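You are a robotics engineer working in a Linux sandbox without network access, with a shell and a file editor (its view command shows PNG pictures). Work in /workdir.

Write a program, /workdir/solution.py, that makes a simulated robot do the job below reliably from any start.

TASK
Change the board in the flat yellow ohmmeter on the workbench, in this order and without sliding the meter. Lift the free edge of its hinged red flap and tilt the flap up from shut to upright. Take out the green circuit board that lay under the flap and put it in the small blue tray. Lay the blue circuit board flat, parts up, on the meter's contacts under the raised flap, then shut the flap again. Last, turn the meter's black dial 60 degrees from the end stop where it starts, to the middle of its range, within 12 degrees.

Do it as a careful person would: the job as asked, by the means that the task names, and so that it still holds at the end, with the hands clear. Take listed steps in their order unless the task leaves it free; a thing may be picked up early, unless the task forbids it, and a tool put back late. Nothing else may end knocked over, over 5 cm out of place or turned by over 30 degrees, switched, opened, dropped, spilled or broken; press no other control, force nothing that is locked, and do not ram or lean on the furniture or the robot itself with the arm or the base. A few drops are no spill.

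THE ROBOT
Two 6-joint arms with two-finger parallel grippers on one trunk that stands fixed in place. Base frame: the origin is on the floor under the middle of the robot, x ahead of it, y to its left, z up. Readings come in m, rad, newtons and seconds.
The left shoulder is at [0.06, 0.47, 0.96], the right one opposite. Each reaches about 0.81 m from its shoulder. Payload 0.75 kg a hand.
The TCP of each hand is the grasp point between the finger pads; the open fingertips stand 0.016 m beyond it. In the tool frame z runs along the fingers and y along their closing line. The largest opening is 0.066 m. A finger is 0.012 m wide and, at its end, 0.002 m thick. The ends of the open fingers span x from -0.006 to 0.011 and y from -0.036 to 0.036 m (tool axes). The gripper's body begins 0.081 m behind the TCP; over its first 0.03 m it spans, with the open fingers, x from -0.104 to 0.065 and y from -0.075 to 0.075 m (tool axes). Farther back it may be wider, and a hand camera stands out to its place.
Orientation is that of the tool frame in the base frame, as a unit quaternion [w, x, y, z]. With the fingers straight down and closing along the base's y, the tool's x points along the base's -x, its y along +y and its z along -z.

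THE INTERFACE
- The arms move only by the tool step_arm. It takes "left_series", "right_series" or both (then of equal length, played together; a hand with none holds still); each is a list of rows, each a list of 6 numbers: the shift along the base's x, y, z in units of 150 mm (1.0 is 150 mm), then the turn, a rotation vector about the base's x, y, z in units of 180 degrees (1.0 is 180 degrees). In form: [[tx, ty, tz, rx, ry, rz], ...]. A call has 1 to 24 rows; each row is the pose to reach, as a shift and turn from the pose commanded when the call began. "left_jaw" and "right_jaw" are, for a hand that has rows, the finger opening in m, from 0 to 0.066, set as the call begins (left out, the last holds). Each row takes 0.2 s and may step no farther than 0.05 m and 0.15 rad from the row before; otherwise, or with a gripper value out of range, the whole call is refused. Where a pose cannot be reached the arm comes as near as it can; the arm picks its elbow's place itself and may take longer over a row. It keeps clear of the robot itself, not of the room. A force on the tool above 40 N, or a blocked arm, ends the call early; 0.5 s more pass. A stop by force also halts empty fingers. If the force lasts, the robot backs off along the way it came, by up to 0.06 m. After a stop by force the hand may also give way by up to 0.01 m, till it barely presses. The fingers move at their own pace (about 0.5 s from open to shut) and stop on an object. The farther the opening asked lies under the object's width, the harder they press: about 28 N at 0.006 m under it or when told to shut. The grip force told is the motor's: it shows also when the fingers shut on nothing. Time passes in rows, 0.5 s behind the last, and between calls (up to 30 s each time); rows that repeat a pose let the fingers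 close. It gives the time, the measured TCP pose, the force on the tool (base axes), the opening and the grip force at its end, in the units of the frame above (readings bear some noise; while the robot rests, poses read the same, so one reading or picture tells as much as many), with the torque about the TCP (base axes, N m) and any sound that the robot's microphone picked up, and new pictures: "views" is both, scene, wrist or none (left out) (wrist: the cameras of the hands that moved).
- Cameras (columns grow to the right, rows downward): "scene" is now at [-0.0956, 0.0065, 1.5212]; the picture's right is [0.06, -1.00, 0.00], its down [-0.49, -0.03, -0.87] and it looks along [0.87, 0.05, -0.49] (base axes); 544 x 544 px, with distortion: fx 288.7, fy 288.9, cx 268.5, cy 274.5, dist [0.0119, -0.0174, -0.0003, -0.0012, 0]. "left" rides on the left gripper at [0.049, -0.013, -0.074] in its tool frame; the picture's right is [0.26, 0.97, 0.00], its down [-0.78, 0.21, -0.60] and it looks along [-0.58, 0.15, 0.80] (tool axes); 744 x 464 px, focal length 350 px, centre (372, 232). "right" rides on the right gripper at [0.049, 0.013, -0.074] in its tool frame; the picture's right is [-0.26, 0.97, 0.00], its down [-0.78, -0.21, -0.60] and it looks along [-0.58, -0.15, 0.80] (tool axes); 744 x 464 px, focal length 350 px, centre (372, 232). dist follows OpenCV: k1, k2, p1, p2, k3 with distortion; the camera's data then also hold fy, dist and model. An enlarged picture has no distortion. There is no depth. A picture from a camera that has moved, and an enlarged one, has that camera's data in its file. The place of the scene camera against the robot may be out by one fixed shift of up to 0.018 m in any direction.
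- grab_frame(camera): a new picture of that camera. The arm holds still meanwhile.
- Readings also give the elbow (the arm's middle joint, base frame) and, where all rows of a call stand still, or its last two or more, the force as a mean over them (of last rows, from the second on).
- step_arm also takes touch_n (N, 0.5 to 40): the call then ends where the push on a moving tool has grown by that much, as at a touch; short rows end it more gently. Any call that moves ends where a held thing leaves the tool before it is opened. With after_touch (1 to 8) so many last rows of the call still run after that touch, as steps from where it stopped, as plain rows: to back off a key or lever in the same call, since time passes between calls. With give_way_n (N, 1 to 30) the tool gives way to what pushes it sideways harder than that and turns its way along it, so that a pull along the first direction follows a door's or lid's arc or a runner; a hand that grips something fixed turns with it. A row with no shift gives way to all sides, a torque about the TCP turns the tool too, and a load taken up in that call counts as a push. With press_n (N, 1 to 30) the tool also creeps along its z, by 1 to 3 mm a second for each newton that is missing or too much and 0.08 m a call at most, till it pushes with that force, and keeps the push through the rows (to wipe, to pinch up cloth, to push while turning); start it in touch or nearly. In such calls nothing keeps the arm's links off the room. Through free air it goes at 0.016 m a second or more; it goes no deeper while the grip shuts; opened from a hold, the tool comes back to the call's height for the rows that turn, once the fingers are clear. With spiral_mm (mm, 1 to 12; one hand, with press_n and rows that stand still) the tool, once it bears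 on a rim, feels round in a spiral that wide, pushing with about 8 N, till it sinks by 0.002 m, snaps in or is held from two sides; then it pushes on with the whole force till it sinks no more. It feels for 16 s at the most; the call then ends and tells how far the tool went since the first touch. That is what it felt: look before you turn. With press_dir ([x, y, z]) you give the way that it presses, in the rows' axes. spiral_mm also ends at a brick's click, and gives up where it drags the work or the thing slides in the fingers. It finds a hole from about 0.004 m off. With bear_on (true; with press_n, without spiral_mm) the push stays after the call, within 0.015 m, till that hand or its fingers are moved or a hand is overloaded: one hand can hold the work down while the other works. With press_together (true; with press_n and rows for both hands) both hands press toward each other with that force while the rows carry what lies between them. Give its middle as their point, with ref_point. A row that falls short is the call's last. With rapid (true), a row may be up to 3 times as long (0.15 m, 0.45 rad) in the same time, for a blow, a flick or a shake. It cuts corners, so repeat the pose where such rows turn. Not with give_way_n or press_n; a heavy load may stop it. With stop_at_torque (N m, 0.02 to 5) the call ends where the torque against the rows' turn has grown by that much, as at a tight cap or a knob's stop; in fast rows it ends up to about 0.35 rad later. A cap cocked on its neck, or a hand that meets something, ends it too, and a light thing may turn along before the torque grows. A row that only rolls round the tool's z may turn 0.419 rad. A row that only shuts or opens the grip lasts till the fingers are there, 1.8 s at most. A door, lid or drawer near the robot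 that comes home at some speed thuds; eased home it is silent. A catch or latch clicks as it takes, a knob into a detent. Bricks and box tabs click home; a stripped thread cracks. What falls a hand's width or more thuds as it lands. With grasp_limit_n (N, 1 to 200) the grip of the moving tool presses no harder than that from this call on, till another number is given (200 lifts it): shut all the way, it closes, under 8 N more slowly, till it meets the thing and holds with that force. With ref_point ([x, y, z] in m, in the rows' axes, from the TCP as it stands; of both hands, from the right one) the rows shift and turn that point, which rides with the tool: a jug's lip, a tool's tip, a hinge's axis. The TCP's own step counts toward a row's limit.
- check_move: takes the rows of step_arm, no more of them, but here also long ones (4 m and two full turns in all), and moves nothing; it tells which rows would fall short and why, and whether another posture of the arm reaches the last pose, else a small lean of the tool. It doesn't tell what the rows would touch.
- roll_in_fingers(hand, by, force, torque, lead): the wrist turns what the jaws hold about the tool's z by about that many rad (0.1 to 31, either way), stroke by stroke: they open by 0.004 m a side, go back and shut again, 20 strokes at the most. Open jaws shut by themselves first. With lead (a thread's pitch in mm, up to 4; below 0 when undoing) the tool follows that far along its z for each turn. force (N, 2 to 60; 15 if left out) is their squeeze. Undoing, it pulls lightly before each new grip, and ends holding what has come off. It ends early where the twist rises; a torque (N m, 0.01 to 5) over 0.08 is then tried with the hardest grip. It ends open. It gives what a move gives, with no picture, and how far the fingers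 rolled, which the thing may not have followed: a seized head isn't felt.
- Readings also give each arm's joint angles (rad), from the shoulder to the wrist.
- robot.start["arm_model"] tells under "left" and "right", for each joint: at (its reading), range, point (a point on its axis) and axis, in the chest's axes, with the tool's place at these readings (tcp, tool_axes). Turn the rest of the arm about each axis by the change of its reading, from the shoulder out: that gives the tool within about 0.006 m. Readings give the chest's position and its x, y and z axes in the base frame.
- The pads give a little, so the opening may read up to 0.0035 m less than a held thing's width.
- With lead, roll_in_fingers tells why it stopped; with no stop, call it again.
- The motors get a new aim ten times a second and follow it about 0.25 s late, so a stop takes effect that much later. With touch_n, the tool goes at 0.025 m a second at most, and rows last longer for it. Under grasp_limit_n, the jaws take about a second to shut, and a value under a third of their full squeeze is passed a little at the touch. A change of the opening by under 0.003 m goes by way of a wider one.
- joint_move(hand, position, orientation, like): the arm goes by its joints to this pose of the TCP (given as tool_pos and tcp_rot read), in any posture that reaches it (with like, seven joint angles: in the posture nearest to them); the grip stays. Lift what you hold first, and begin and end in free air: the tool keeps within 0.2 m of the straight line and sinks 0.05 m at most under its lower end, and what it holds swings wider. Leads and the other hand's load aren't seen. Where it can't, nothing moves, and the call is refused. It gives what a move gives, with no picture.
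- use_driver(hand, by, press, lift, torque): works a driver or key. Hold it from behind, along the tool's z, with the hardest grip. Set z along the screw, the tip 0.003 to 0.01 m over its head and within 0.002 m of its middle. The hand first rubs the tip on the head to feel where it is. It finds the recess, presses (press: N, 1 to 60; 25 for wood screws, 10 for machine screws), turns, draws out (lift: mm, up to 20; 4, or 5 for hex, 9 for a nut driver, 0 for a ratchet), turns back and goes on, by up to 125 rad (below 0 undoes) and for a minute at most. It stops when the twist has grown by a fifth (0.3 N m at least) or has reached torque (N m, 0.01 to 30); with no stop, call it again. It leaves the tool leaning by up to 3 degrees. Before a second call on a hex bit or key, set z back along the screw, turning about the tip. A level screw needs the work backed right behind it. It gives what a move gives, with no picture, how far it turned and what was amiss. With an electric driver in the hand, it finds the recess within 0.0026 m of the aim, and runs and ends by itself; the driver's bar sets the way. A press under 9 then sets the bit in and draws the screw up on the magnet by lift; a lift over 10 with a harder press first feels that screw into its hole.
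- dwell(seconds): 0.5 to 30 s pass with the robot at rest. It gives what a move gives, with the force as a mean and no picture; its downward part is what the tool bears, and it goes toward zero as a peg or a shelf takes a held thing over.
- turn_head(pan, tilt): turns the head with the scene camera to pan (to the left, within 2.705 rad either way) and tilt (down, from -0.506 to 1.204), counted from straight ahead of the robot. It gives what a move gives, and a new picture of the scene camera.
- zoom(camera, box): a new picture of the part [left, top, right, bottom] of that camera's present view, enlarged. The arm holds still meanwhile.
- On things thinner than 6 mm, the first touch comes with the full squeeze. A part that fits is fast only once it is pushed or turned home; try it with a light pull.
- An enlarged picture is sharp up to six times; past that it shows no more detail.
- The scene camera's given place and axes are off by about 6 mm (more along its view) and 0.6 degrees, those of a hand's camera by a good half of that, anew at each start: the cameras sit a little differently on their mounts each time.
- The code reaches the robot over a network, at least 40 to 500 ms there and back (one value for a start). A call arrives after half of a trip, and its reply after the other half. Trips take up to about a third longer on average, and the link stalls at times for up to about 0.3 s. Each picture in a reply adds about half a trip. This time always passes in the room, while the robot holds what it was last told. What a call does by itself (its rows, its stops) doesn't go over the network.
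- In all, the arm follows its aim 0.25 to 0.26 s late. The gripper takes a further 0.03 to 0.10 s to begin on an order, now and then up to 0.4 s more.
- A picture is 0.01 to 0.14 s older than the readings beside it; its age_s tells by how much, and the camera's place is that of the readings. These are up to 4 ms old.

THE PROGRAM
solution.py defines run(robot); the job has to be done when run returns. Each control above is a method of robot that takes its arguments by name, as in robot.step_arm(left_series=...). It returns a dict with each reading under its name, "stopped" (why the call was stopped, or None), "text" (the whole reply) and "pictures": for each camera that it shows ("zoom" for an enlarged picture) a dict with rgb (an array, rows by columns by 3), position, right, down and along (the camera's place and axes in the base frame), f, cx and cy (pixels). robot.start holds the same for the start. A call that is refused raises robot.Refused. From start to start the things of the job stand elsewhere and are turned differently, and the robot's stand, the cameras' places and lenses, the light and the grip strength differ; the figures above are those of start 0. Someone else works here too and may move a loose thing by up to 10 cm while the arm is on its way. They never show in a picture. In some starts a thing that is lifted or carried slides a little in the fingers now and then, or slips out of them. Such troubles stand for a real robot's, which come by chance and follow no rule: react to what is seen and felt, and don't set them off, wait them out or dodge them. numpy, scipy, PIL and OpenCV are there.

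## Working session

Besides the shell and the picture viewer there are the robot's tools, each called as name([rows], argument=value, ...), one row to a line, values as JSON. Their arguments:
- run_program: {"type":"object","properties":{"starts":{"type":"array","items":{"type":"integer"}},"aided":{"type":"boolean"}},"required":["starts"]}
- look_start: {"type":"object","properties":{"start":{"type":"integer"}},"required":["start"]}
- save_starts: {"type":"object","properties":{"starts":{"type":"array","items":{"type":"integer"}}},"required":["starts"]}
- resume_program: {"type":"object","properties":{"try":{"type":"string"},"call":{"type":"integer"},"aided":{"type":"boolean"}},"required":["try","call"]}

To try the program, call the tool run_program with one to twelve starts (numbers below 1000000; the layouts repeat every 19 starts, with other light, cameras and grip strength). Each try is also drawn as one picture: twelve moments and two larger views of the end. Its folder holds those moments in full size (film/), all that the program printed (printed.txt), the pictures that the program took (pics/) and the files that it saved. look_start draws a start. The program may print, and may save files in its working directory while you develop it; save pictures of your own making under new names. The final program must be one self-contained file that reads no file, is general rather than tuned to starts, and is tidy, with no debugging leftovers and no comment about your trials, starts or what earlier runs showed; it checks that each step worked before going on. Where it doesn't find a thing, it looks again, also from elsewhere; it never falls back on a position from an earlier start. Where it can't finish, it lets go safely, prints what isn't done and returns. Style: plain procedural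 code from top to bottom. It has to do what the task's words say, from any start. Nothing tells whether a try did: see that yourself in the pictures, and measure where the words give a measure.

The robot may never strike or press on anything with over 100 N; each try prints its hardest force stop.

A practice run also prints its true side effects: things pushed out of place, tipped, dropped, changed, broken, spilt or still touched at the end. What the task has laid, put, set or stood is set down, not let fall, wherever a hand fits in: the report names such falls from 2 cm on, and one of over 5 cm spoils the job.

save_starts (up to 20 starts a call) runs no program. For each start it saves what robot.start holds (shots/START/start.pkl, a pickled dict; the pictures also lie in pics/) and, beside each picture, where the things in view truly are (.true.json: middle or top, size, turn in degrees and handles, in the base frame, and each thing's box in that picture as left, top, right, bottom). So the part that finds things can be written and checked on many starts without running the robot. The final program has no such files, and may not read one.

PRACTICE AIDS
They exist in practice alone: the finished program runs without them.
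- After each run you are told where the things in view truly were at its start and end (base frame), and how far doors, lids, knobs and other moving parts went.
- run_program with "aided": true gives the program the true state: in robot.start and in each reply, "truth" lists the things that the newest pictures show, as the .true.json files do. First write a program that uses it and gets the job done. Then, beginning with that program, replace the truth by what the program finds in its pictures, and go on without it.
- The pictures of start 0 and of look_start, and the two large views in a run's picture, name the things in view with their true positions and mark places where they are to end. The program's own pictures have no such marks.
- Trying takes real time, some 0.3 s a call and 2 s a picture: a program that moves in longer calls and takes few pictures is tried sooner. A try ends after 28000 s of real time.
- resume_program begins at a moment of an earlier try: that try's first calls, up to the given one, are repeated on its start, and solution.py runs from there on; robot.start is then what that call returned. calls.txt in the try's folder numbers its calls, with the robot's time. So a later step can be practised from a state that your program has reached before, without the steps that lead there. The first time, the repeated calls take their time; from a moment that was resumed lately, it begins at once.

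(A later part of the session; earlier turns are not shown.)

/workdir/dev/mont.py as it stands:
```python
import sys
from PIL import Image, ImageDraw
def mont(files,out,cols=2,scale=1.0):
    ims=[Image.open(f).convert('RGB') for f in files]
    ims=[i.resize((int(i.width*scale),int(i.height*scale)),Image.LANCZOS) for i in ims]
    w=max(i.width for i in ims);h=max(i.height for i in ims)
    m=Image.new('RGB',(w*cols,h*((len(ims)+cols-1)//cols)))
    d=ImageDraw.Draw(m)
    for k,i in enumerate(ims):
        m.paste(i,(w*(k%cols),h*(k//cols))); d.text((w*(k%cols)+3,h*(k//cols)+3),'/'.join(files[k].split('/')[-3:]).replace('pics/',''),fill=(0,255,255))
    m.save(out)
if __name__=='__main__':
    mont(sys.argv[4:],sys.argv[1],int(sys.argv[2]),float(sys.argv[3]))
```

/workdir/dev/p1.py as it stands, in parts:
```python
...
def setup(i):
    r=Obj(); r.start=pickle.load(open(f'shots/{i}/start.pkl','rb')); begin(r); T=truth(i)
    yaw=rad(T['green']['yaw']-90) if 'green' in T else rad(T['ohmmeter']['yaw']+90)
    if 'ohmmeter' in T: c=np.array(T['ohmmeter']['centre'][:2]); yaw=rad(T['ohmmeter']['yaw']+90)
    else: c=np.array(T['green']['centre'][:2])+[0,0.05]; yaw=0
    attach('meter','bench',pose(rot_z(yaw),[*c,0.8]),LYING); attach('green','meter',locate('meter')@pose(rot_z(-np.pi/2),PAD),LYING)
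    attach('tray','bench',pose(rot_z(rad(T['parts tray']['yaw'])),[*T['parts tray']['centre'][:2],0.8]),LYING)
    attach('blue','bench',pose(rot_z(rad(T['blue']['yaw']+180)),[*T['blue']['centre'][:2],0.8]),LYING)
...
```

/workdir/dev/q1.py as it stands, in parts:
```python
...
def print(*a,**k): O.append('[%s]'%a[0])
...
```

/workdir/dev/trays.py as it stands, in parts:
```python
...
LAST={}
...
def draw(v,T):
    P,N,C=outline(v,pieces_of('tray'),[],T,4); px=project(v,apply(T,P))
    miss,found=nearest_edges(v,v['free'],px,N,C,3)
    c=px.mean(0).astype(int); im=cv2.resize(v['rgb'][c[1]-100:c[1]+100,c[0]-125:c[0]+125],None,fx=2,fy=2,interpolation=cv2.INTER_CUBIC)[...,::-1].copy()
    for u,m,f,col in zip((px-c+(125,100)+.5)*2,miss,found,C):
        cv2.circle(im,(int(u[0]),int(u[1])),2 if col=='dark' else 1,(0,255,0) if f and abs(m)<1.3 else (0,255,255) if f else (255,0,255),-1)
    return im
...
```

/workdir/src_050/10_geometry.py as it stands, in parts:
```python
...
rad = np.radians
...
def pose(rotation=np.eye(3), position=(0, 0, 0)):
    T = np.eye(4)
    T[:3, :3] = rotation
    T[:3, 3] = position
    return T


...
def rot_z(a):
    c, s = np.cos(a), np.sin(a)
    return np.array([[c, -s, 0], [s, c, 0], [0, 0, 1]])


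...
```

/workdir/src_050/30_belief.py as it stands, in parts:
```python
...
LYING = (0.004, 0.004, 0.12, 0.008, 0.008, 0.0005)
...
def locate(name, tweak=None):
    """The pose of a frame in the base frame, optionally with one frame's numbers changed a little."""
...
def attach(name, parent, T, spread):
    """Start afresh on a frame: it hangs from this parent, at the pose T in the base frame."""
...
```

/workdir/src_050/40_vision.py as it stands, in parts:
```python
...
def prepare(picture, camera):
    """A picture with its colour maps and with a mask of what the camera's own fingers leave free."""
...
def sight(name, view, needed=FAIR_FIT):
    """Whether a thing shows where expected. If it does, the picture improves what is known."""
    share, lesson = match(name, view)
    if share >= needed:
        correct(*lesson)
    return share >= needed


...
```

View /tmp/m403.png

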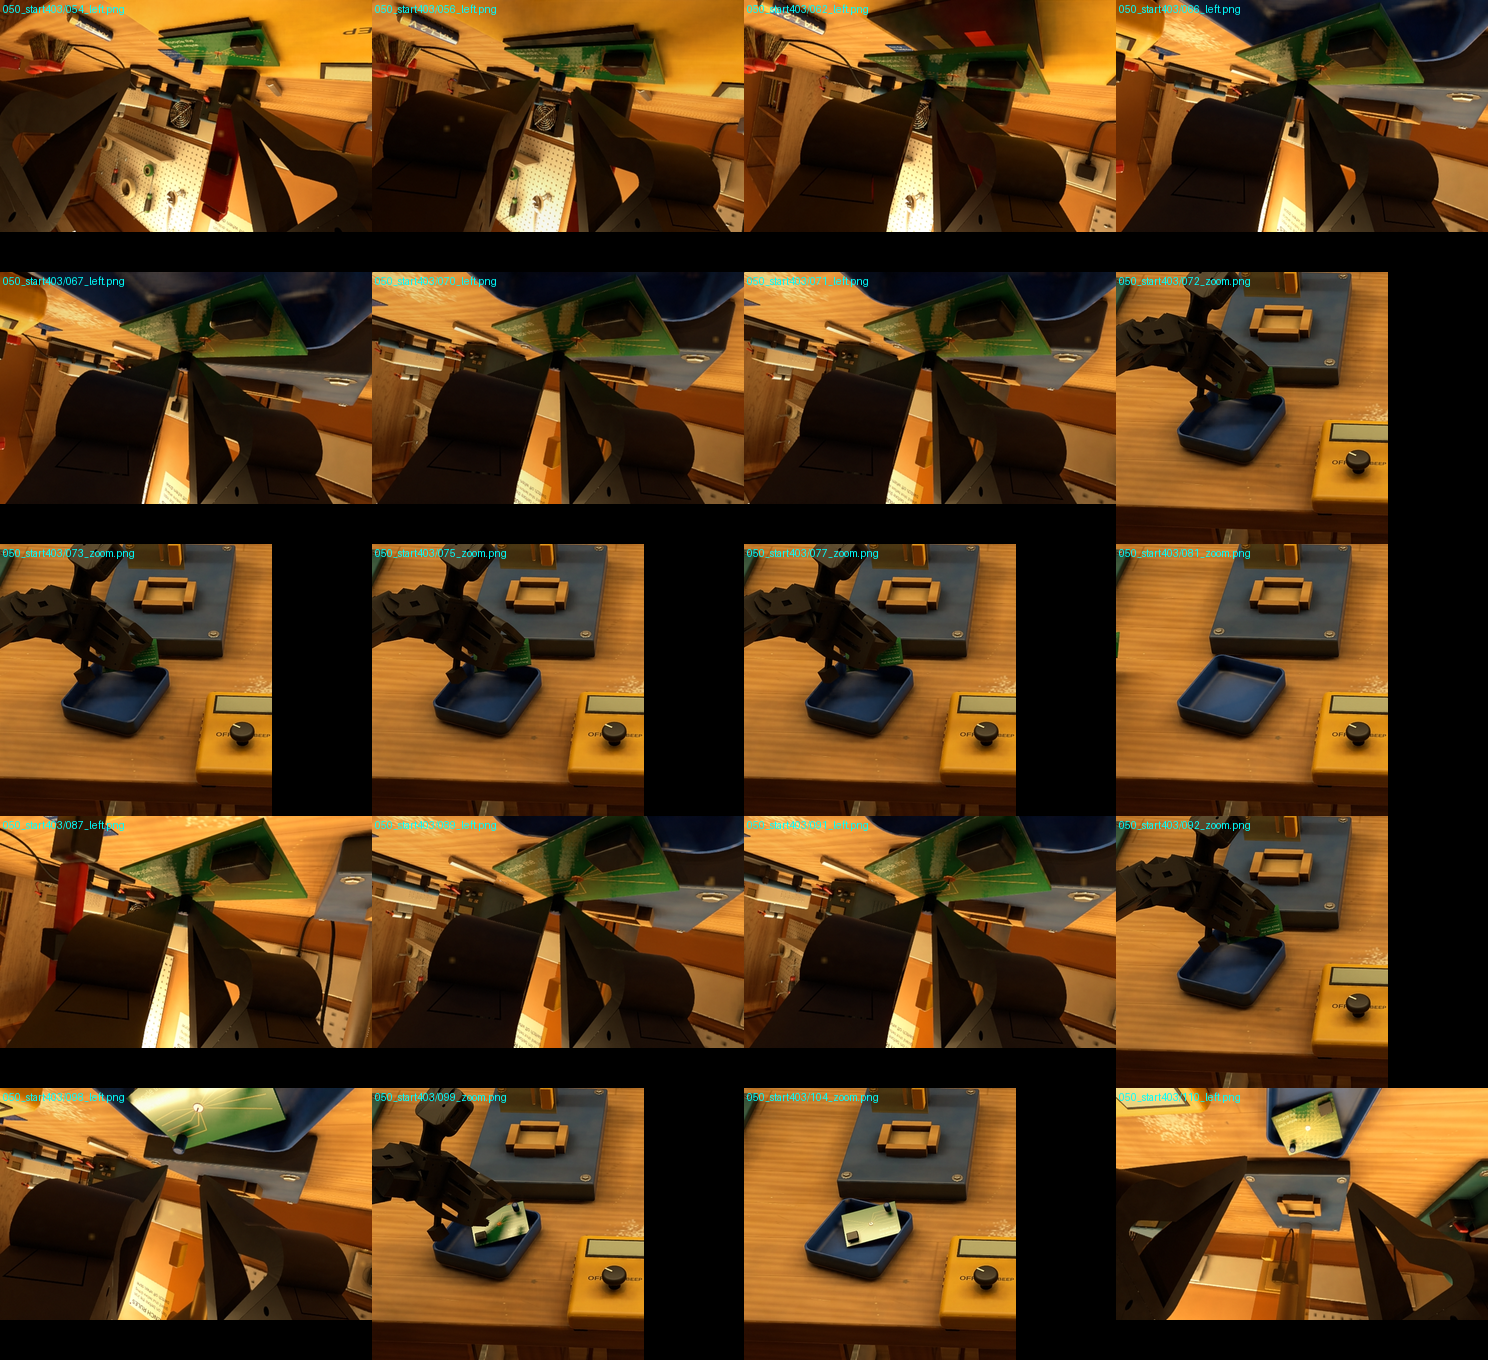

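```bash
cd /workdir && P=runs/050_start403/pics; python3 dev/mont.py /tmp/m403b.png 4 0.6 $P/111_zoom.png $P/115_zoom.png $P/116_zoom.png $P/117_zoom.png $P/120_left.png $P/122_left.png $P/126_left.png $P/129_left.png $P/130_left.png $P/135_left.png $P/186_zoom.png $P/188_zoom.png $P/191_zoom.png $P/195_left.png $P/196_zoom.png $P/197_zoom.png
```

```text
(no output)
```

View /tmp/m403b.png

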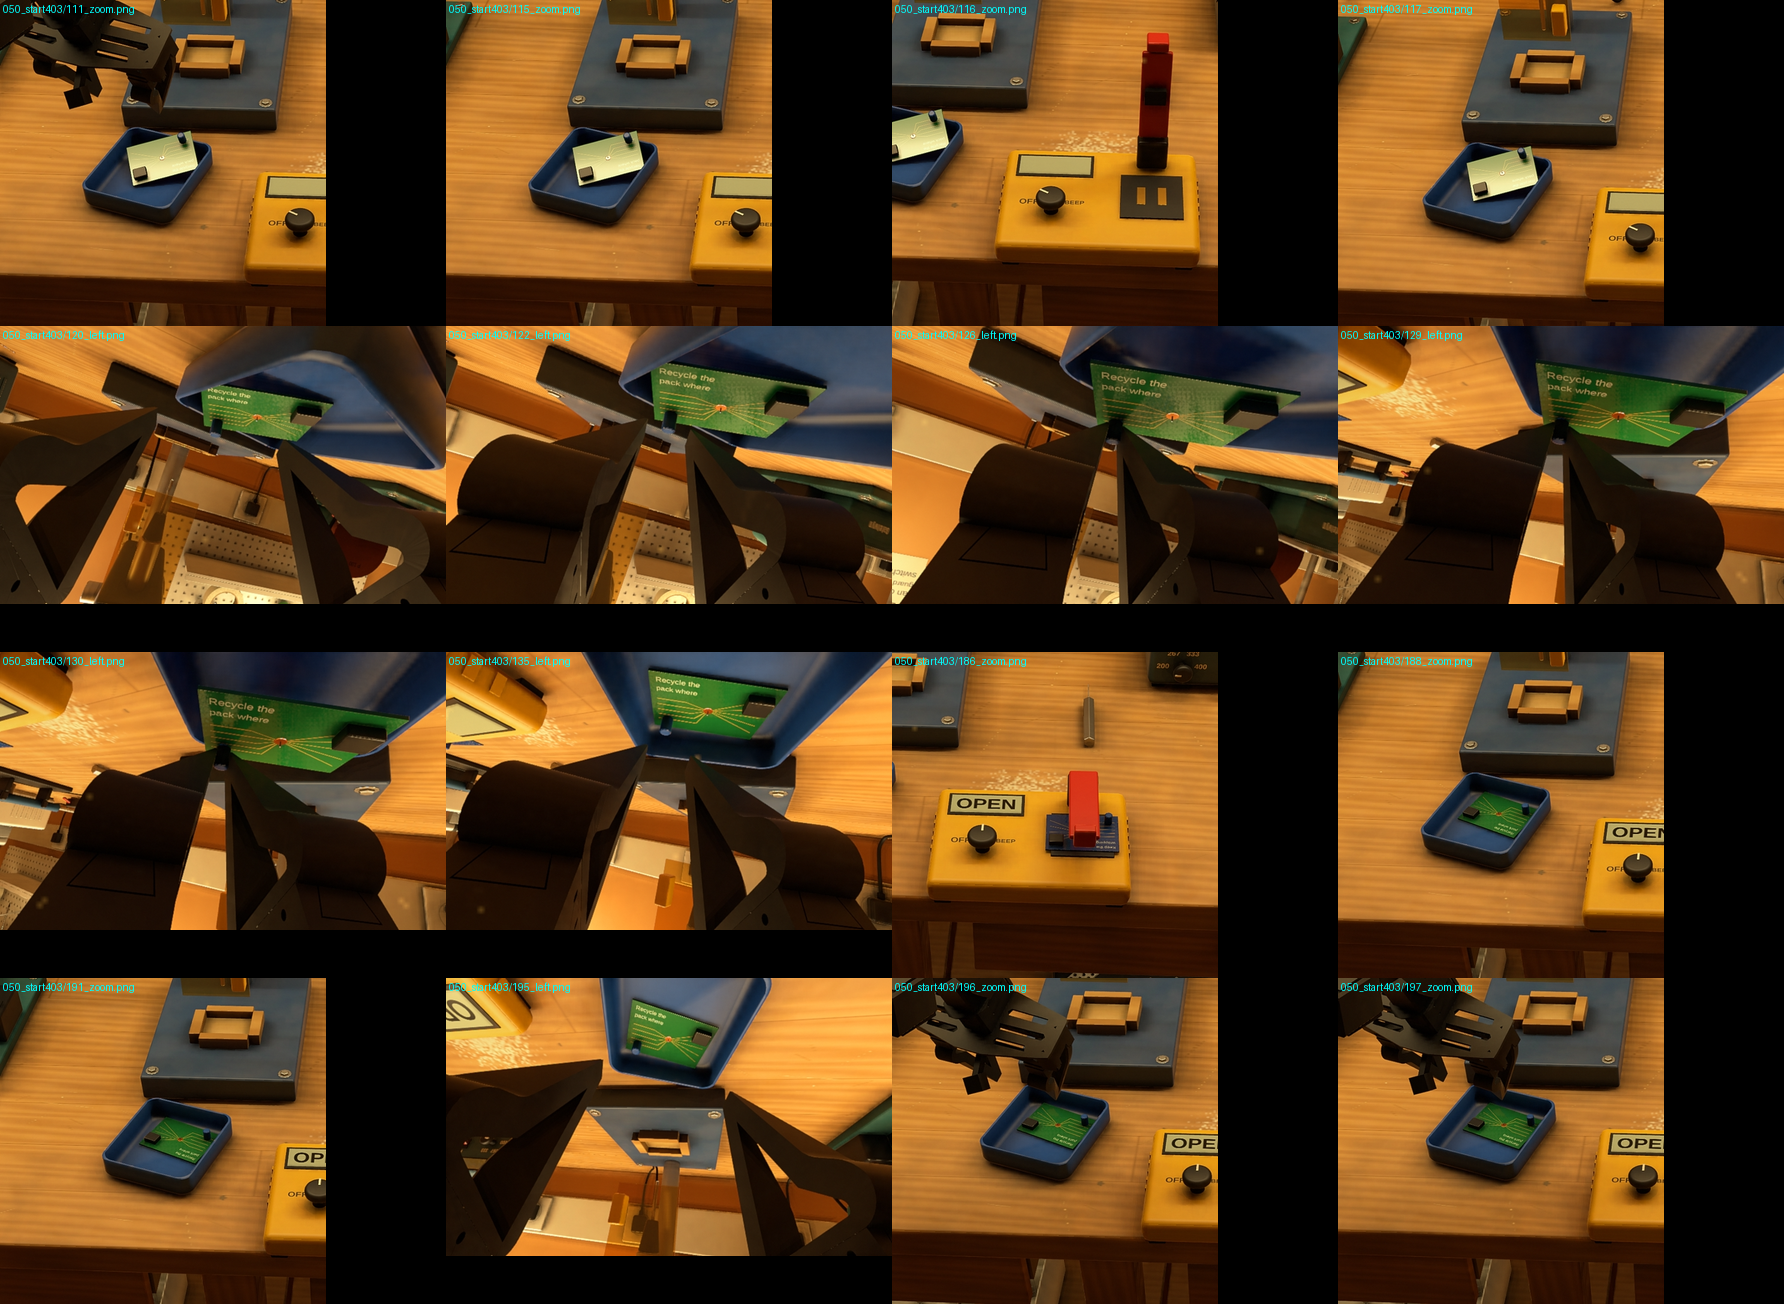

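```bash
cd /workdir && cat dev/tail.py | head -80; cat dev/full.py; cat dev/build.py; grep -n "trace(" src/*.py | head -60; ls dev
```

```text
# ================= dev only
import pickle, time, os
np.set_printoptions(precision=1,suppress=True,linewidth=170)
DEV={'n':0,'log':[],'k':0}
def overlay(name,view,T):
    im=view['rgb'][...,::-1].copy()
    P=outline(view,pieces_of(name)[:4] if name in HANDS else pieces_of(name),[] if name in HANDS else bystanders(name,view),T,3)[0]
    if len(P):
      for u in project(view,apply(T,P)):
        if abs(u).max()<5000: cv2.circle(im,(int(round(u[0])),int(round(u[1]))),0,(255,255,0),-1)
    return im
LOGF=[]
def log(*a):
    if not LOGF: LOGF.append(open('log.txt','w'))
    print('[%d]'%DEV['n'],*a,file=LOGF[0],flush=True)
def trace(kind,*a):
    if kind=='sight':
        name,view,T,share,surprise,step=a
        log('  sight %-6s %-13s share %.2f surprise %.1f'%(name,view['camera'],share,surprise),step*1000)
        if name not in HANDS: cv2.imwrite('o%03d_%s_%s.jpg'%(DEV['n'],name,view['camera'][0]),overlay(name,view,T))
    elif kind=='move':
        hand,q=a; r=world['reply']
        log('move',hand,'at',locate(hand)[:3,3]*1000,'miss',(tool_pose(hand,joint_readings(hand))[:3,3]-tool_pose(hand,q)[:3,3])*1000,'dq',(joint_readings(hand)-q)*1000,'F',r[hand+'_contact_force'],'open',r[hand+'_opening'])
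    elif kind=='stop': log('STOP',a[0],a[1]['stopped'],a[1]['text'][:300]); print('STOP',DEV['n'],a[1]['stopped'])
    elif kind=='flap': log('  flap share %.2f angle %.1f edge %.1f'%(a[1],np.degrees(a[2]),a[3]))
    elif kind=='dial': log('  dial max %.0f med %.0f conc %.2f angle %.1f'%(a[1].max(),np.median(a[1]),abs(a[2]),np.degrees(np.angle(a[2]))))
    elif kind=='done': snap('step%d'%a[0])
    else: log(kind,*a)
class Rec:
    def __init__(s,r): s.r=r; s.start=r.start; s.Refused=r.Refused
    def __getattr__(s,k):
        def f(**a):
            o=getattr(s.r,k)(**a); DEV['n']+=1; DEV['log'].append((k,a,o))
            for l in o['text'].split('\n'):
                if any(w in l for w in('sound','left the','slip','itself','short')): log('TEXT',l)
            return o
        return f
def show():
    log(*['%s@%s %s y%d t%d'%(n,world['parent'][n],np.round(locate(n)[:3,3]*1000).astype(int),np.degrees(bearing(locate(n)[:3,0])),np.degrees(np.arccos(min(1,locate(n)[2,2])))) for n in THINGS if known(n)])
def snap(tag):
    show(); log('SNAP',tag); pickle.dump((DEV['n'],{k:v for k,v in world.items() if k!='robot'}),open('snap_%s.pkl'%tag,'wb'))
def restore(robot,path):
    DEV['n'],w=pickle.load(open(path,'rb')); world.clear(); world.update(w); world['robot']=robot
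def devrun(robot,body):
    robot=Rec(robot)
    try: body(robot)
    finally:
        pickle.dump((robot.start,DEV['log']),open('calls.pkl','wb')); print('calls',DEV['n'],'cpu',round(time.process_time()))
body=run
def run(robot): devrun(robot,body)
import sys,glob
src=''.join(open(f).read() for f in sorted(glob.glob('/workdir/src/*.py')))
for f in sys.argv[1:]: src+='\n\n'+open(f).read()
open('/workdir/solution.py','w').write(src.rstrip('\n')+'\n')
src/30_belief.py:74:    return np.sqrt(np.trace(jacobian @ world['covariance'] @ jacobian.T))
src/40_vision.py:256:    trace('sight', name, view, T @ small_pose(step), share, surprise, step)
src/40_vision.py:387:def trace(*a):
src/50_motion.py:137:            trace('stop', hand, reply)
src/50_motion.py:155:    trace('move', hand, q)
src/60_looking.py:33:    trace('doubt', hand, names, doubt(hand, names[0]) * 1000)
src/60_looking.py:144:    trace('flap', view, share, angle, edge_points)
src/60_looking.py:157:    trace('dial', view, light, pointer)
src/80_boards.py:341:    trace('state', name, hand)
src/90_run.py:70:        trace('done', number)
base0.py
base1.py
build.py
c1.py
c2.py
c3.py
c4.py
c5.py
c6.py
c7.py
c8.py
c9.py
chip.py
cmp.py
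collect.py
d116.py
d137.py
d64.py
d65.py
d88.py
data.py
dialstat.py
drop.py
dump.py
e1.py
e2.py
e3.py
e346.py
e346b.py
e4.py
e5.py
ed.py
edgestat.py
f1.py
f2.py
final.py
final_026.py
final_034.py
final_037.py
final_038.py
final_043.py
final_045.py
final_050.py
fit0.pkl
fit1.pkl
full.py
hyst.py
kin.py
lag2.py
lag3.py
lag4.py
lag5.py
lag6.py
lagdata.py
lagplot.py
layouts.py
lg.sh
lib.py
model.py
mont.py
moved.py
p1.py
p10.py
p11.py
p12.py
p13.py
p2.py
p3.py
p4.py
p5.py
p6.py
p7.py
p8.py
p9.py
plot.py
q1.py
replay.py
resort.py
s1.py
s2.py
s4.py
s5.py
slide.py
sm.sh
t1.py
t2.py
t263.py
t263b.py
t263c.py
t277.py
t289.py
t3.py
t324.py
t346.py
t4.py
t5.py
t6.py
t7.py
tail.py
tr.py
trays.py
u1.py
u2.py
u3.py
v1.py
vis.py
wedge.py
```

```bash
cd /workdir && python3 dev/build.py dev/tail.py dev/full.py && cat dev/replay.py | head -40; cat dev/trays.py | head -40; ls runs | grep -E "start(4|23|42|61|80|99|118|137|156|175|194|213|232|251|270|289|308|327|346)$"
```

```text
"""Replays a recorded try offline: the same program, fed the recorded replies."""
import sys,pickle,glob,os
def load(run,src=None):
    d=glob.glob('/workdir/runs/%s*'%run)[0]; g={'__name__':'x'}
    exec(compile(open(src or d+'/solution.py').read(),'solution.py','exec'),g)
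    start,L=pickle.load(open(d+'/calls.pkl','rb'))
    class Done(BaseException): pass
    class R:
        Refused=type('Refused',(Exception,),{})
        def __init__(s,stop): s.start=start; s.i=0; s.stop=stop
        def __getattr__(s,k):
            def f(**a):
                if s.i>=len(L) or g['DEV']['n']>=s.stop: raise Done()
                kk,aa,o=L[s.i]; s.i+=1; assert kk==k,(s.i,kk,k); return o
            return f
    def go(stop):
        os.makedirs('/tmp/rp',exist_ok=True); os.chdir('/tmp/rp')
        try: g['body'](g.get('Drop',g['Rec'])(R(stop)))
        except Done: pass
        os.chdir('/workdir')
    return g,go,L
src=open('/workdir/dev/t263.py').read()
exec(src[:src.index("if __name__")])
import copy,os
LAST={}
def trace(kind,name,view,T,share,surprise,step): LAST['T']=T; LAST['share']=share
TR={0:(.661,.14,-165),1:(.183,.733,48),2:(.664,.188,-152),3:(.624,.131,136),4:(.686,.218,162),5:(.646,.19,-76),6:(.659,.231,52),7:(.588,.208,90),8:(.614,.212,24),9:(.6,.095,-171),10:(.641,.141,-93),11:(.604,.2,59),12:(.612,.22,-177),13:(.615,.114,173),14:(.596,.098,93),15:(.677,.149,-174),16:(.615,.086,20),17:(.659,.113,-90),18:(.685,.185,25)}
def cases():
    for r in sorted(glob.glob('/workdir/runs/03[4579]_start*')):
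        run=os.path.basename(r); s=int(run.split('start')[1]); x,y,a=TR[s%19]
        ns=[int(os.path.basename(f)[:3]) for f in sorted(glob.glob(r+'/pics/*_zoom.png'))]
        def off(n):
            p=pic(run,n); return norm(project(p,apply(inv(camera_pose(p)),np.array([x,y,.81])))-272)
        for n in (min([n for n in ns if n<20],key=off),ns[-3]):
            yield run,n,pose(rot_z(rad(a)),(x,y,.8))
def draw(v,T):
    P,N,C=outline(v,pieces_of('tray'),[],T,4); px=project(v,apply(T,P))
    miss,found=nearest_edges(v,v['free'],px,N,C,3)
    c=px.mean(0).astype(int); im=cv2.resize(v['rgb'][c[1]-100:c[1]+100,c[0]-125:c[0]+125],None,fx=2,fy=2,interpolation=cv2.INTER_CUBIC)[...,::-1].copy()
    for u,m,f,col in zip((px-c+(125,100)+.5)*2,miss,found,C):
        cv2.circle(im,(int(u[0]),int(u[1])),2 if col=='dark' else 1,(0,255,0) if f and abs(m)<1.3 else (0,255,255) if f else (255,0,255),-1)
    return im
if __name__=='__main__':
    res=[]
    for run,n,T in cases():
        v=prepare(setup(run,n,[]),'scene'); attach('tray','bench',T,np.array(LYING))
        sight('tray',v,0.3); sight('tray',v,0.3); res.append((LAST['share'],run,n,draw(v,LAST['T'])))
    res.sort(key=lambda e:e[0]); print(' '.join('%.2f'%e[0] for e in res)); print([e[1:3] for e in res[:6]])
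    cv2.imwrite('/tmp/a.png',np.vstack([np.hstack([e[3] for e in res[j:j+3]]) for j in (0,3)]))
013_start42
015_start61
021_start118
024_start137
025_start137
031_start213
034_start251
035_start270
039_start289
041_start308
043_start327
046_start346
047_start346
048_start346
```

run_program(starts=[403])

```text
start 403: the program ran to its end; ended at 232 s after 102 calls; force stops 0; side effects: none; picture: runs/051_start403/film.png
truly, at the start (base frame, m): ohmmeter clamp middle [0.6, -0.04, 0.871], turned to -0.0 degrees (shut 0.0, open 100.0); circuit board middle [0.608, -0.04, 0.84], turned 90.0 degrees; parts tray middle [0.686, 0.218, 0.812], turned 162.0 degrees; circuit board middle [0.7, -0.15, 0.806], turned 83.0 degrees; ohmmeter range dial middle [0.586, 0.055, 0.846], turned to -0.0 degrees (shut 0.0, open 120.0); ohmmeter middle [0.608, 0.01, 0.833], turned -90.0 degrees; battery middle [0.59, -0.21, 0.807], turned -180.0 degrees
truly, at the end (base frame, m): ohmmeter clamp middle [0.6, -0.04, 0.871], turned to -0.0 degrees (shut 0.0, open 100.0); circuit board middle [0.68, 0.221, 0.81], turned 64.0 degrees; parts tray middle [0.686, 0.218, 0.812], turned 162.0 degrees; circuit board middle [0.606, -0.041, 0.84], turned 90.0 degrees; ohmmeter contacts top [0.608, -0.04, 0.834], turned -90.0 degrees; ohmmeter range dial middle [0.586, 0.055, 0.846], turned to 60.1 degrees (shut 0.0, open 120.0); hand brush middle [0.615, -0.53, 0.839], turned 93.0 degrees
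truly, parts that move: ohmmeter clamp turns from 0 (shut) to 100 (open) degrees: -0 at the start, -0 to 93.4 on the way, -0 at the end; ohmmeter range dial turns from 0 (shut) to 120 (open) degrees: -0 at the start, -0 to 60.1 on the way, 60.1 at the end; pillar drill chuck guard turns from 0 (shut) to 120 (open) degrees: 0 at the start, 0 to 0 on the way, 0 at the end; pillar drill chuck turns from 0 (shut) to 360 (open) degrees: 0 at the start, 0 to 0 on the way, 0 at the end; pillar drill quill slides from 0 (shut) to 60 (open) mm: -0 at the start, -0 to -0 on the way, -0 at the end; disc sander switch turns from 0 (shut) to 50 (open) degrees: -0 at the start, -0 to -0 on the way, -0 at the end; pillar drill feed lever turns from 0 (shut) to 90 (open) degrees: -0 at the start, -0 to -0 on the way, -0 at the end; workshop bench second drawer slides from 0 (shut) to 330 (open) mm: 0 at the start, 0 to 0 on the way, 0 at the end
The board is changed and the dial is set.
calls 102 cpu 22
```

```bash
cd /workdir && cp dev/final_050.py solution.py && cat dev/t263.py; grep -E "sight (tray|meter)|SNAP|tray@" runs/051_start403/log.txt | head -40; cat runs/050_start403/pics/011_zoom.json | head -c 900
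```

```text
exec(open('/workdir/dev/lib.py').read())
import json
from PIL import Image
def pic(run,n):
    f=glob.glob('/workdir/runs/%s/pics/%03d_*.png'%(run,n))[0]
    d=json.load(open(f[:-4]+'.json')); d={k:(np.array(v) if isinstance(v,list) else v) for k,v in d.items()}
    d['rgb']=np.array(Image.open(f).convert('RGB')); return d
def setup(run,z0,zs):
    r=Obj(); r.start=pickle.load(open('/workdir/shots/16/start.pkl','rb')); begin(r)
    p=pic(run,z0); world['pose']['head']=camera_pose(p)
    for h in HANDS:
        world['reply'][h+'_joint angles']=np.insert(joints_for(h,rest_pose(h))*JOINT_SIGN[h],2,0)
    return p
if __name__=='__main__':
    run='035_start263'
    p=setup(run,47,[]); world['flap']=rad(91); world['flap shut']=False
    v=prepare(p,'scene')
    attach('meter','bench',pose(rot_z(0),(0.608,-0.093,0.8)),np.array(LYING)+ANYWHERE/4)
    print(sight('meter',v),sight('meter',v))
    import copy
    keep=copy.deepcopy({k:world[k] for k in ('parent','pose','covariance','joint error')})
    for n in (47,43,48,94,64):
        world.update(copy.deepcopy(keep))
        v=prepare(pic(run,n),'scene'); t=time.time()
        ok=spot('green',v); print(n,ok,round(time.time()-t,1), pose_step(inv(locate('meter'))@locate('green'))*[57.3,57.3,57.3,1e3,1e3,1e3] if ok else '')
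    sheet(range(len(IMS))[-6:],3,0.9)
    print('fits near the truth')
    for top in (None,34,34.6,35,36):
        SHAPES['meter']=[p for p in SHAPES['meter'] if p['name']!='screen']+([part('screen',box(28.5,55,9.5,80.5,32,top))] if top else [])
        world.update(copy.deepcopy(keep))
        v=prepare(pic(run,47),'scene')
        print(top,'places',[apply(inv(locate('meter')),p)*1000 for p in blob_places('green',v)])
        for z in (32,34):
            world.update(copy.deepcopy(keep))
            attach('green','bench',locate('meter')@pose(rot_z(rad(-95)),np.array([22,30,z])*MM),np.array(PROPPED))
            s,l=match('green',v); correct(*l)
            print(z,pose_step(inv(locate('meter'))@locate('green'))*[57.3,57.3,57.3,1e3,1e3,1e3], chip_contrast(v,inv(locate('scene camera'))@locate('green')))
        world.update(copy.deepcopy(keep))
        print('spot',spot('green',v))
    ims=[overlay('green',v,inv(locate('scene camera'))@locate('green'),3)[570:1110,60:780],overlay('meter',v,inv(locate('scene camera'))@locate('meter'),3)[570:1110,60:780]]
    cv2.imwrite('/tmp/a.png',np.hstack(ims))
[5]   sight meter  scene camera  share 0.85 surprise 0.4 [-0.1 -4.9 -0.5 -0.  -0.   6. ]
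[7]   sight meter  scene camera  share 0.94 surprise 0.3 [-0.  -0.6 -0.4 -1.3  0.4  0.5]
[10]   sight tray   scene camera  share 0.59 surprise 1.8 [-1.2 12.3  0.9  1.2  1.   0.6]
[10]   sight tray   scene camera  share 0.59 surprise 1.8 [-1.2 12.3  0.9  1.2  1.   0.6]
[12]   sight tray   scene camera  share 0.59 surprise 1.6 [  0.7 -11.   -2.7   0.4   0.5   0.5]
[12]   sight tray   scene camera  share 0.59 surprise 1.6 [-0.4 10.9  2.9  2.2  2.   0.4]
[14]   sight tray   left camera   share 0.87 surprise 2.9 [ 31.  -95.4  -9.1  -4.9  -0.2   7.3]
[19]   sight meter  left camera   share 0.82 surprise 3.1 [-11.4  34.7 -13.1 -30.  -16.7   3.7]
[22]   sight meter  right camera  share 0.82 surprise 1.6 [-3.6 -2.  22.9  4.  -8.3  7.8]
[22] meter@bench [603  17 791] y0 t0 tray@bench [672 223 791] y-17 t0 green@meter [603 -33 825] y-89 t0 blue@bench [ 696 -143  791] y-96 t0
[22] SNAP step0
[23]   sight meter  scene camera  share 0.93 surprise 0.2 [-0.3 -0.7 -0.6 -0.1 -0.1  0. ]
[25]   sight meter  right camera  share 0.92 surprise 1.2 [-5.2 14.5 -5.4  0.3 -2.4 -0.4]
[27]   sight meter  right camera  share 0.87 surprise 0.8 [-3.1  0.7  0.5 -0.1 -0.1 -0.7]
[34]   sight meter  scene camera  share 0.84 surprise 0.1 [ 0.1 -0.4 -0.3 -0.1 -0.   0. ]
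[34] meter@bench [603  17 795] y0 t0 tray@bench [672 224 794] y-17 t0 green@meter [604 -33 829] y-89 t0 blue@bench [ 697 -143  794] y-96 t0
[34] SNAP step1
[38]   sight meter  left camera   share 0.71 surprise 2.1 [ 5.6 -9.8 15.4  3.6  6.3  0.8]
[40]   sight meter  left camera   share 0.75 surprise 1.3 [-3.4 -1.1  1.2 -1.  -0.8 -0.9]
[44]   sight meter  left camera   share 0.76 surprise 2.7 [ 3.5  0.6  1.7 -1.  -2.1 -0.1]
[47]   sight meter  left camera   share 0.54 surprise 1.1 [ 4.1  7.6 14.3  3.  -0.1 -0.3]
[48]   sight meter  left camera   share 0.52 surprise 1.2 [ 3.8  6.   7.8  3.  -0.5  0.2]
[48]   sight tray   left camera   share 0.00 surprise 2.5 [ 3.2 -7.3 75.2  6.5  2.1 -1. ]
[49]   sight tray   scene camera  share 0.63 surprise 1.8 [ 1.3 -7.7 -4.5  0.6  4.8  0.9]
[54]   sight meter  left camera   share 0.53 surprise 1.4 [ 4.5 14.5 11.   3.6  1.   0.3]
[54]   sight tray   left camera   share 0.75 surprise 2.1 [ 4.1 16.7 43.8  3.5  1.4 -1.1]
[54] meter@bench [601  16 794] y0 t0 tray@bench [676 226 794] y-15 t0 green@tray [674 225 797] y-116 t0 blue@bench [ 696 -143  794] y-95 t0
[54] SNAP step2
[57]   sight meter  right camera  share 0.00 surprise 3.4 [-62.2  14.5  24.6  -8.2 -14.3 -28.3]
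[59]   sight meter  right camera  share 0.00 surprise 0.0 [0. 0. 0. 0. 0. 0.]
[63]   sight meter  right camera  share 0.00 surprise 0.0 [0. 0. 0. 0. 0. 0.]
[65]   sight meter  right camera  share 0.70 surprise 1.8 [ -2.2 -12.5   8.7   0.3  -0.3  -0.5]
[66]   sight meter  right camera  share 0.73 surprise 2.8 [-1.2 -4.5  2.7 -0.6  0.8 -0.5]
[71]   sight meter  right camera  share 0.74 surprise 1.1 [ 2.  -3.9 -1.   0.3 -0.5  0.3]
[71] meter@bench [602  17 795] y0 t0 tray@bench [677 226 795] y-15 t0 green@tray [675 225 798] y-116 t0 blue@meter [603 -33 829] y-88 t0
[71] SNAP step3
[72]   sight meter  scene camera  share 0.87 surprise 0.5 [-0.1  1.  -3.1  0.2 -0.  -0.1]
[75]   sight meter  right camera  share 0.78 surprise 0.7 [ 0.5 -5.   1.5 -0.1  0.7  1.8]
[77]   sight meter  right camera  share 0.73 surprise 1.1 [-1.  -1.  -2.   0.5 -0.8 -0.6]
[84]   sight meter  scene camera  share 0.93 surprise 0.3 [-0.5  0.6 -0.3  0.1  0.1 -0. ]
{"position": [-0.1076, 0.0047, 1.4944], "right": [0.0471, -0.9989, 0.0], "down": [-0.6905, -0.0325, -0.7226], "along": [0.7218, 0.034, -0.6913], "f": 1696.3, "cx": 587.7, "cy": 290.5, "age_s": 0.026}
```

```bash
cd /workdir && cat runs/051_start403/calls.txt | awk '{printf "%s:%s:%s  ", $1,$2,$4} END{print ""}' | fold -w 200 | head -8; P=runs/050_start403/pics; Q=runs/051_start403/pics; ls $Q | grep png | head -20 | tr '\n' ' '; python3 dev/mont.py /tmp/m.png 4 0.6 $P/007_zoom.png $P/009_zoom.png $P/010_zoom.png $P/011_zoom.png $P/013_zoom.png $P/020_zoom.png $P/048_zoom.png $P/081_zoom.png
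```

```text
1:1.3:turn_head  2:3.5:joint_move  3:6.0:joint_move  4:6.3:grab_frame  5:6.8:zoom  6:9.6:turn_head  7:10.0:zoom  8:10.6:grab_frame  9:11.1:zoom  10:11.9:zoom  11:16.6:zoom  12:17.1:zoom  13:24.2:step_
arm  14:25.2:step_arm  15:30.7:step_arm  16:31.0:grab_frame  17:31.5:zoom  18:37.3:step_arm  19:38.3:step_arm  20:44.0:step_arm  21:49.1:step_arm  22:50.1:step_arm  23:50.9:zoom  24:56.6:step_arm  25:
57.6:step_arm  26:59.3:step_arm  27:60.4:step_arm  28:62.2:step_arm  29:64.1:step_arm  30:69.7:step_arm  31:74.1:step_arm  32:75.3:step_arm  33:77.4:step_arm  34:77.7:zoom  35:84.0:step_arm  36:89.7:s
tep_arm  37:90.7:step_arm  38:91.7:step_arm  39:94.0:step_arm  40:95.0:step_arm  41:97.0:step_arm  42:98.9:step_arm  43:100.5:step_arm  44:101.5:step_arm  45:108.8:step_arm  46:110.0:step_arm  47:111.
1:step_arm  48:112.7:step_arm  49:113.4:zoom  50:115.8:step_arm  51:117.4:step_arm  52:119.3:step_arm  53:122.1:step_arm  54:123.1:step_arm  55:129.3:step_arm  56:134.6:step_arm  57:135.6:step_arm  58
:137.6:step_arm  59:138.7:step_arm  60:140.6:step_arm  61:142.4:step_arm  62:144.2:step_arm  63:145.2:step_arm  64:150.7:step_arm  65:151.8:step_arm  66:153.2:step_arm  67:155.4:step_arm  68:156.8:ste
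p_arm  69:159.0:step_arm  70:162.1:step_arm  71:163.2:step_arm  72:163.8:zoom  73:170.1:step_arm  74:173.2:step_arm  75:174.2:step_arm  76:175.9:step_arm  77:176.9:step_arm  78:179.0:step_arm  79:180.
8:step_arm  80:186.4:step_arm  81:190.9:step_arm  82:192.5:step_arm  83:194.7:step_arm  84:195.0:zoom  85:200.2:step_arm  86:200.5:zoom  87:206.6:step_arm  88:207.6:step_arm  89:209.7:step_arm  90:210
000_left.png 000_right.png 000_scene.png 001_scene.png 004_scene.png 005_zoom.png 006_scene.png 007_zoom.png 008_scene.png 009_zoom.png 010_zoom.png 011_zoom.png 013_zoom.png 016_left.png 019_scene.png 020_zoom.png 023_left.png 028_right.png 029_zoom.png 032_right.png 
```

View /tmp/m.png

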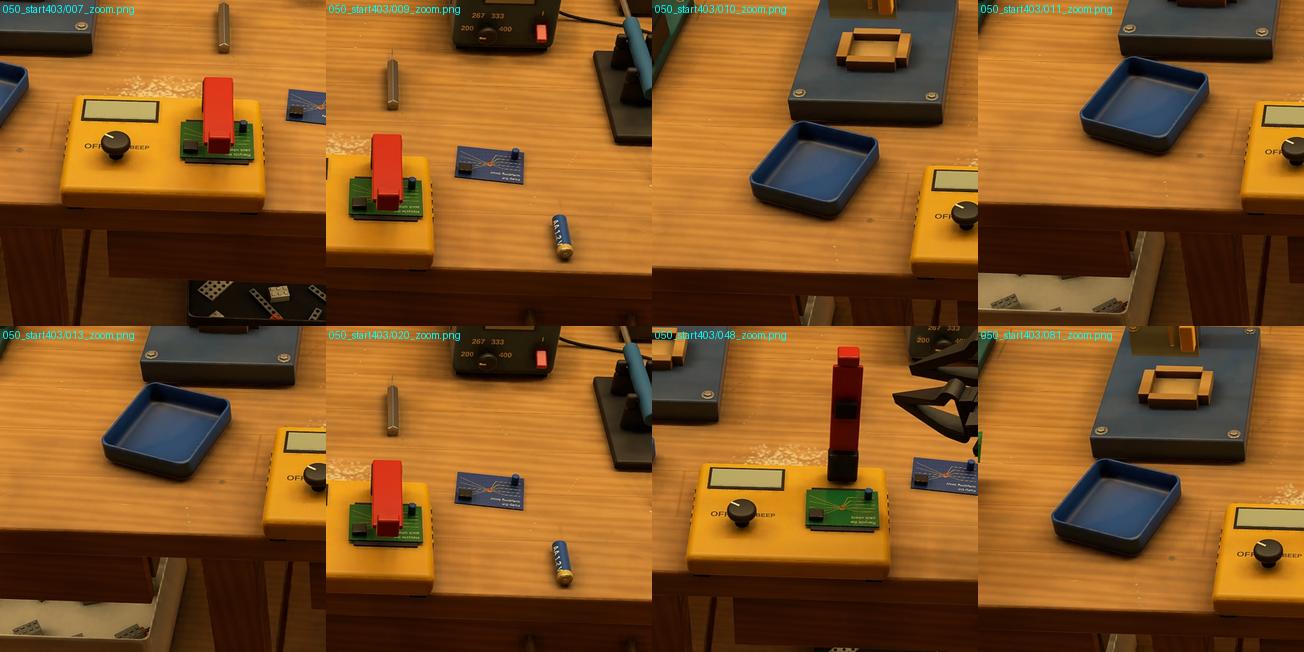

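```bash
cd /workdir && cat dev/lib.py; cat > dev/t403.py <<'E'
src=open('/workdir/dev/trays.py').read()
exec(src[:src.rindex("if __name__")])
ims=[]
for n in (10,11,13,81,188,191):
    v=prepare(setup('050_start403',n,[]),'scene'); attach('tray','bench',pose(rot_z(rad(162)),(.686,.218,.8)),np.array(LYING))
    sight('tray',v,0.3); sight('tray',v,0.3); print(n,LAST['share'],locate('tray')[:3,3], locate('scene camera')[:3,3]-locate('head')[:3,3]); ims.append(draw(v,LAST['T']))
cv2.imwrite('/tmp/a.png',np.vstack([np.hstack(ims[j:j+3]) for j in (0,3)]))
E
python3 dev/t403.py
```

```text
import glob,pickle,time,sys
for f in sorted(glob.glob('/workdir/src/*.py')): exec(compile(open(f).read(),f,'exec'),globals())
np.set_printoptions(precision=1,suppress=True,linewidth=170)
IMS=[]
def overlay(name,view,T,scale=1):
    im=cv2.resize(view['rgb'],None,fx=scale,fy=scale,interpolation=cv2.INTER_CUBIC)[...,::-1].copy()
    P=outline(view,pieces_of(name)[:4] if name in HANDS else pieces_of(name),[] if name in HANDS else bystanders(name,view),T,3)[0]
    if len(P):
      for u in (project(view,apply(T,P))+.5)*scale-.5:
        if abs(u).max()<5000: cv2.circle(im,(int(round(u[0])),int(round(u[1]))),0 if scale<2 else 1,(255,255,0),-1)
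    return im
def trace(kind,name,view,T,share,surprise,step):
    print('  %-6s %-13s share %.2f surprise %.1f'%(name,view['camera'],share,surprise),step*1000)
    im=overlay(name,view,T); cv2.putText(im,'%d %s %.2f'%(len(IMS),name,share),(3,14),0,0.5,(255,255,255),1); IMS.append(im)
def sheet(idx,cols=3,scale=0.7,out='/tmp/a.png'):
    ims=[]
    for i in idx:
        c=np.zeros((464,744,3),np.uint8); im=IMS[i]
        if im.shape[0]>464: im=cv2.resize(im,(464,464),interpolation=cv2.INTER_AREA)
        c[:im.shape[0],:im.shape[1]]=im; ims.append(cv2.resize(c,None,fx=scale,fy=scale,interpolation=cv2.INTER_AREA))
    while len(ims)%cols: ims.append(ims[0]*0)
    cv2.imwrite(out,np.vstack([np.hstack(ims[j:j+cols]) for j in range(0,len(ims),cols)]))
class Obj: pass
10 0.8065447545717036 [0.7 0.2 0.8] [ 0. -0. -0.]
11 0.8065447545717036 [0.7 0.2 0.8] [ 0. -0. -0.]
13 0.8190567853705485 [0.7 0.2 0.8] [ 0. -0. -0.]
81 0.7024952015355086 [0.7 0.2 0.8] [ 0. -0. -0.]
188 0.8209817131857553 [0.7 0.2 0.8] [ 0. -0. -0.]
191 0.8219441770933589 [0.7 0.2 0.8] [ 0. -0. -0.]
```

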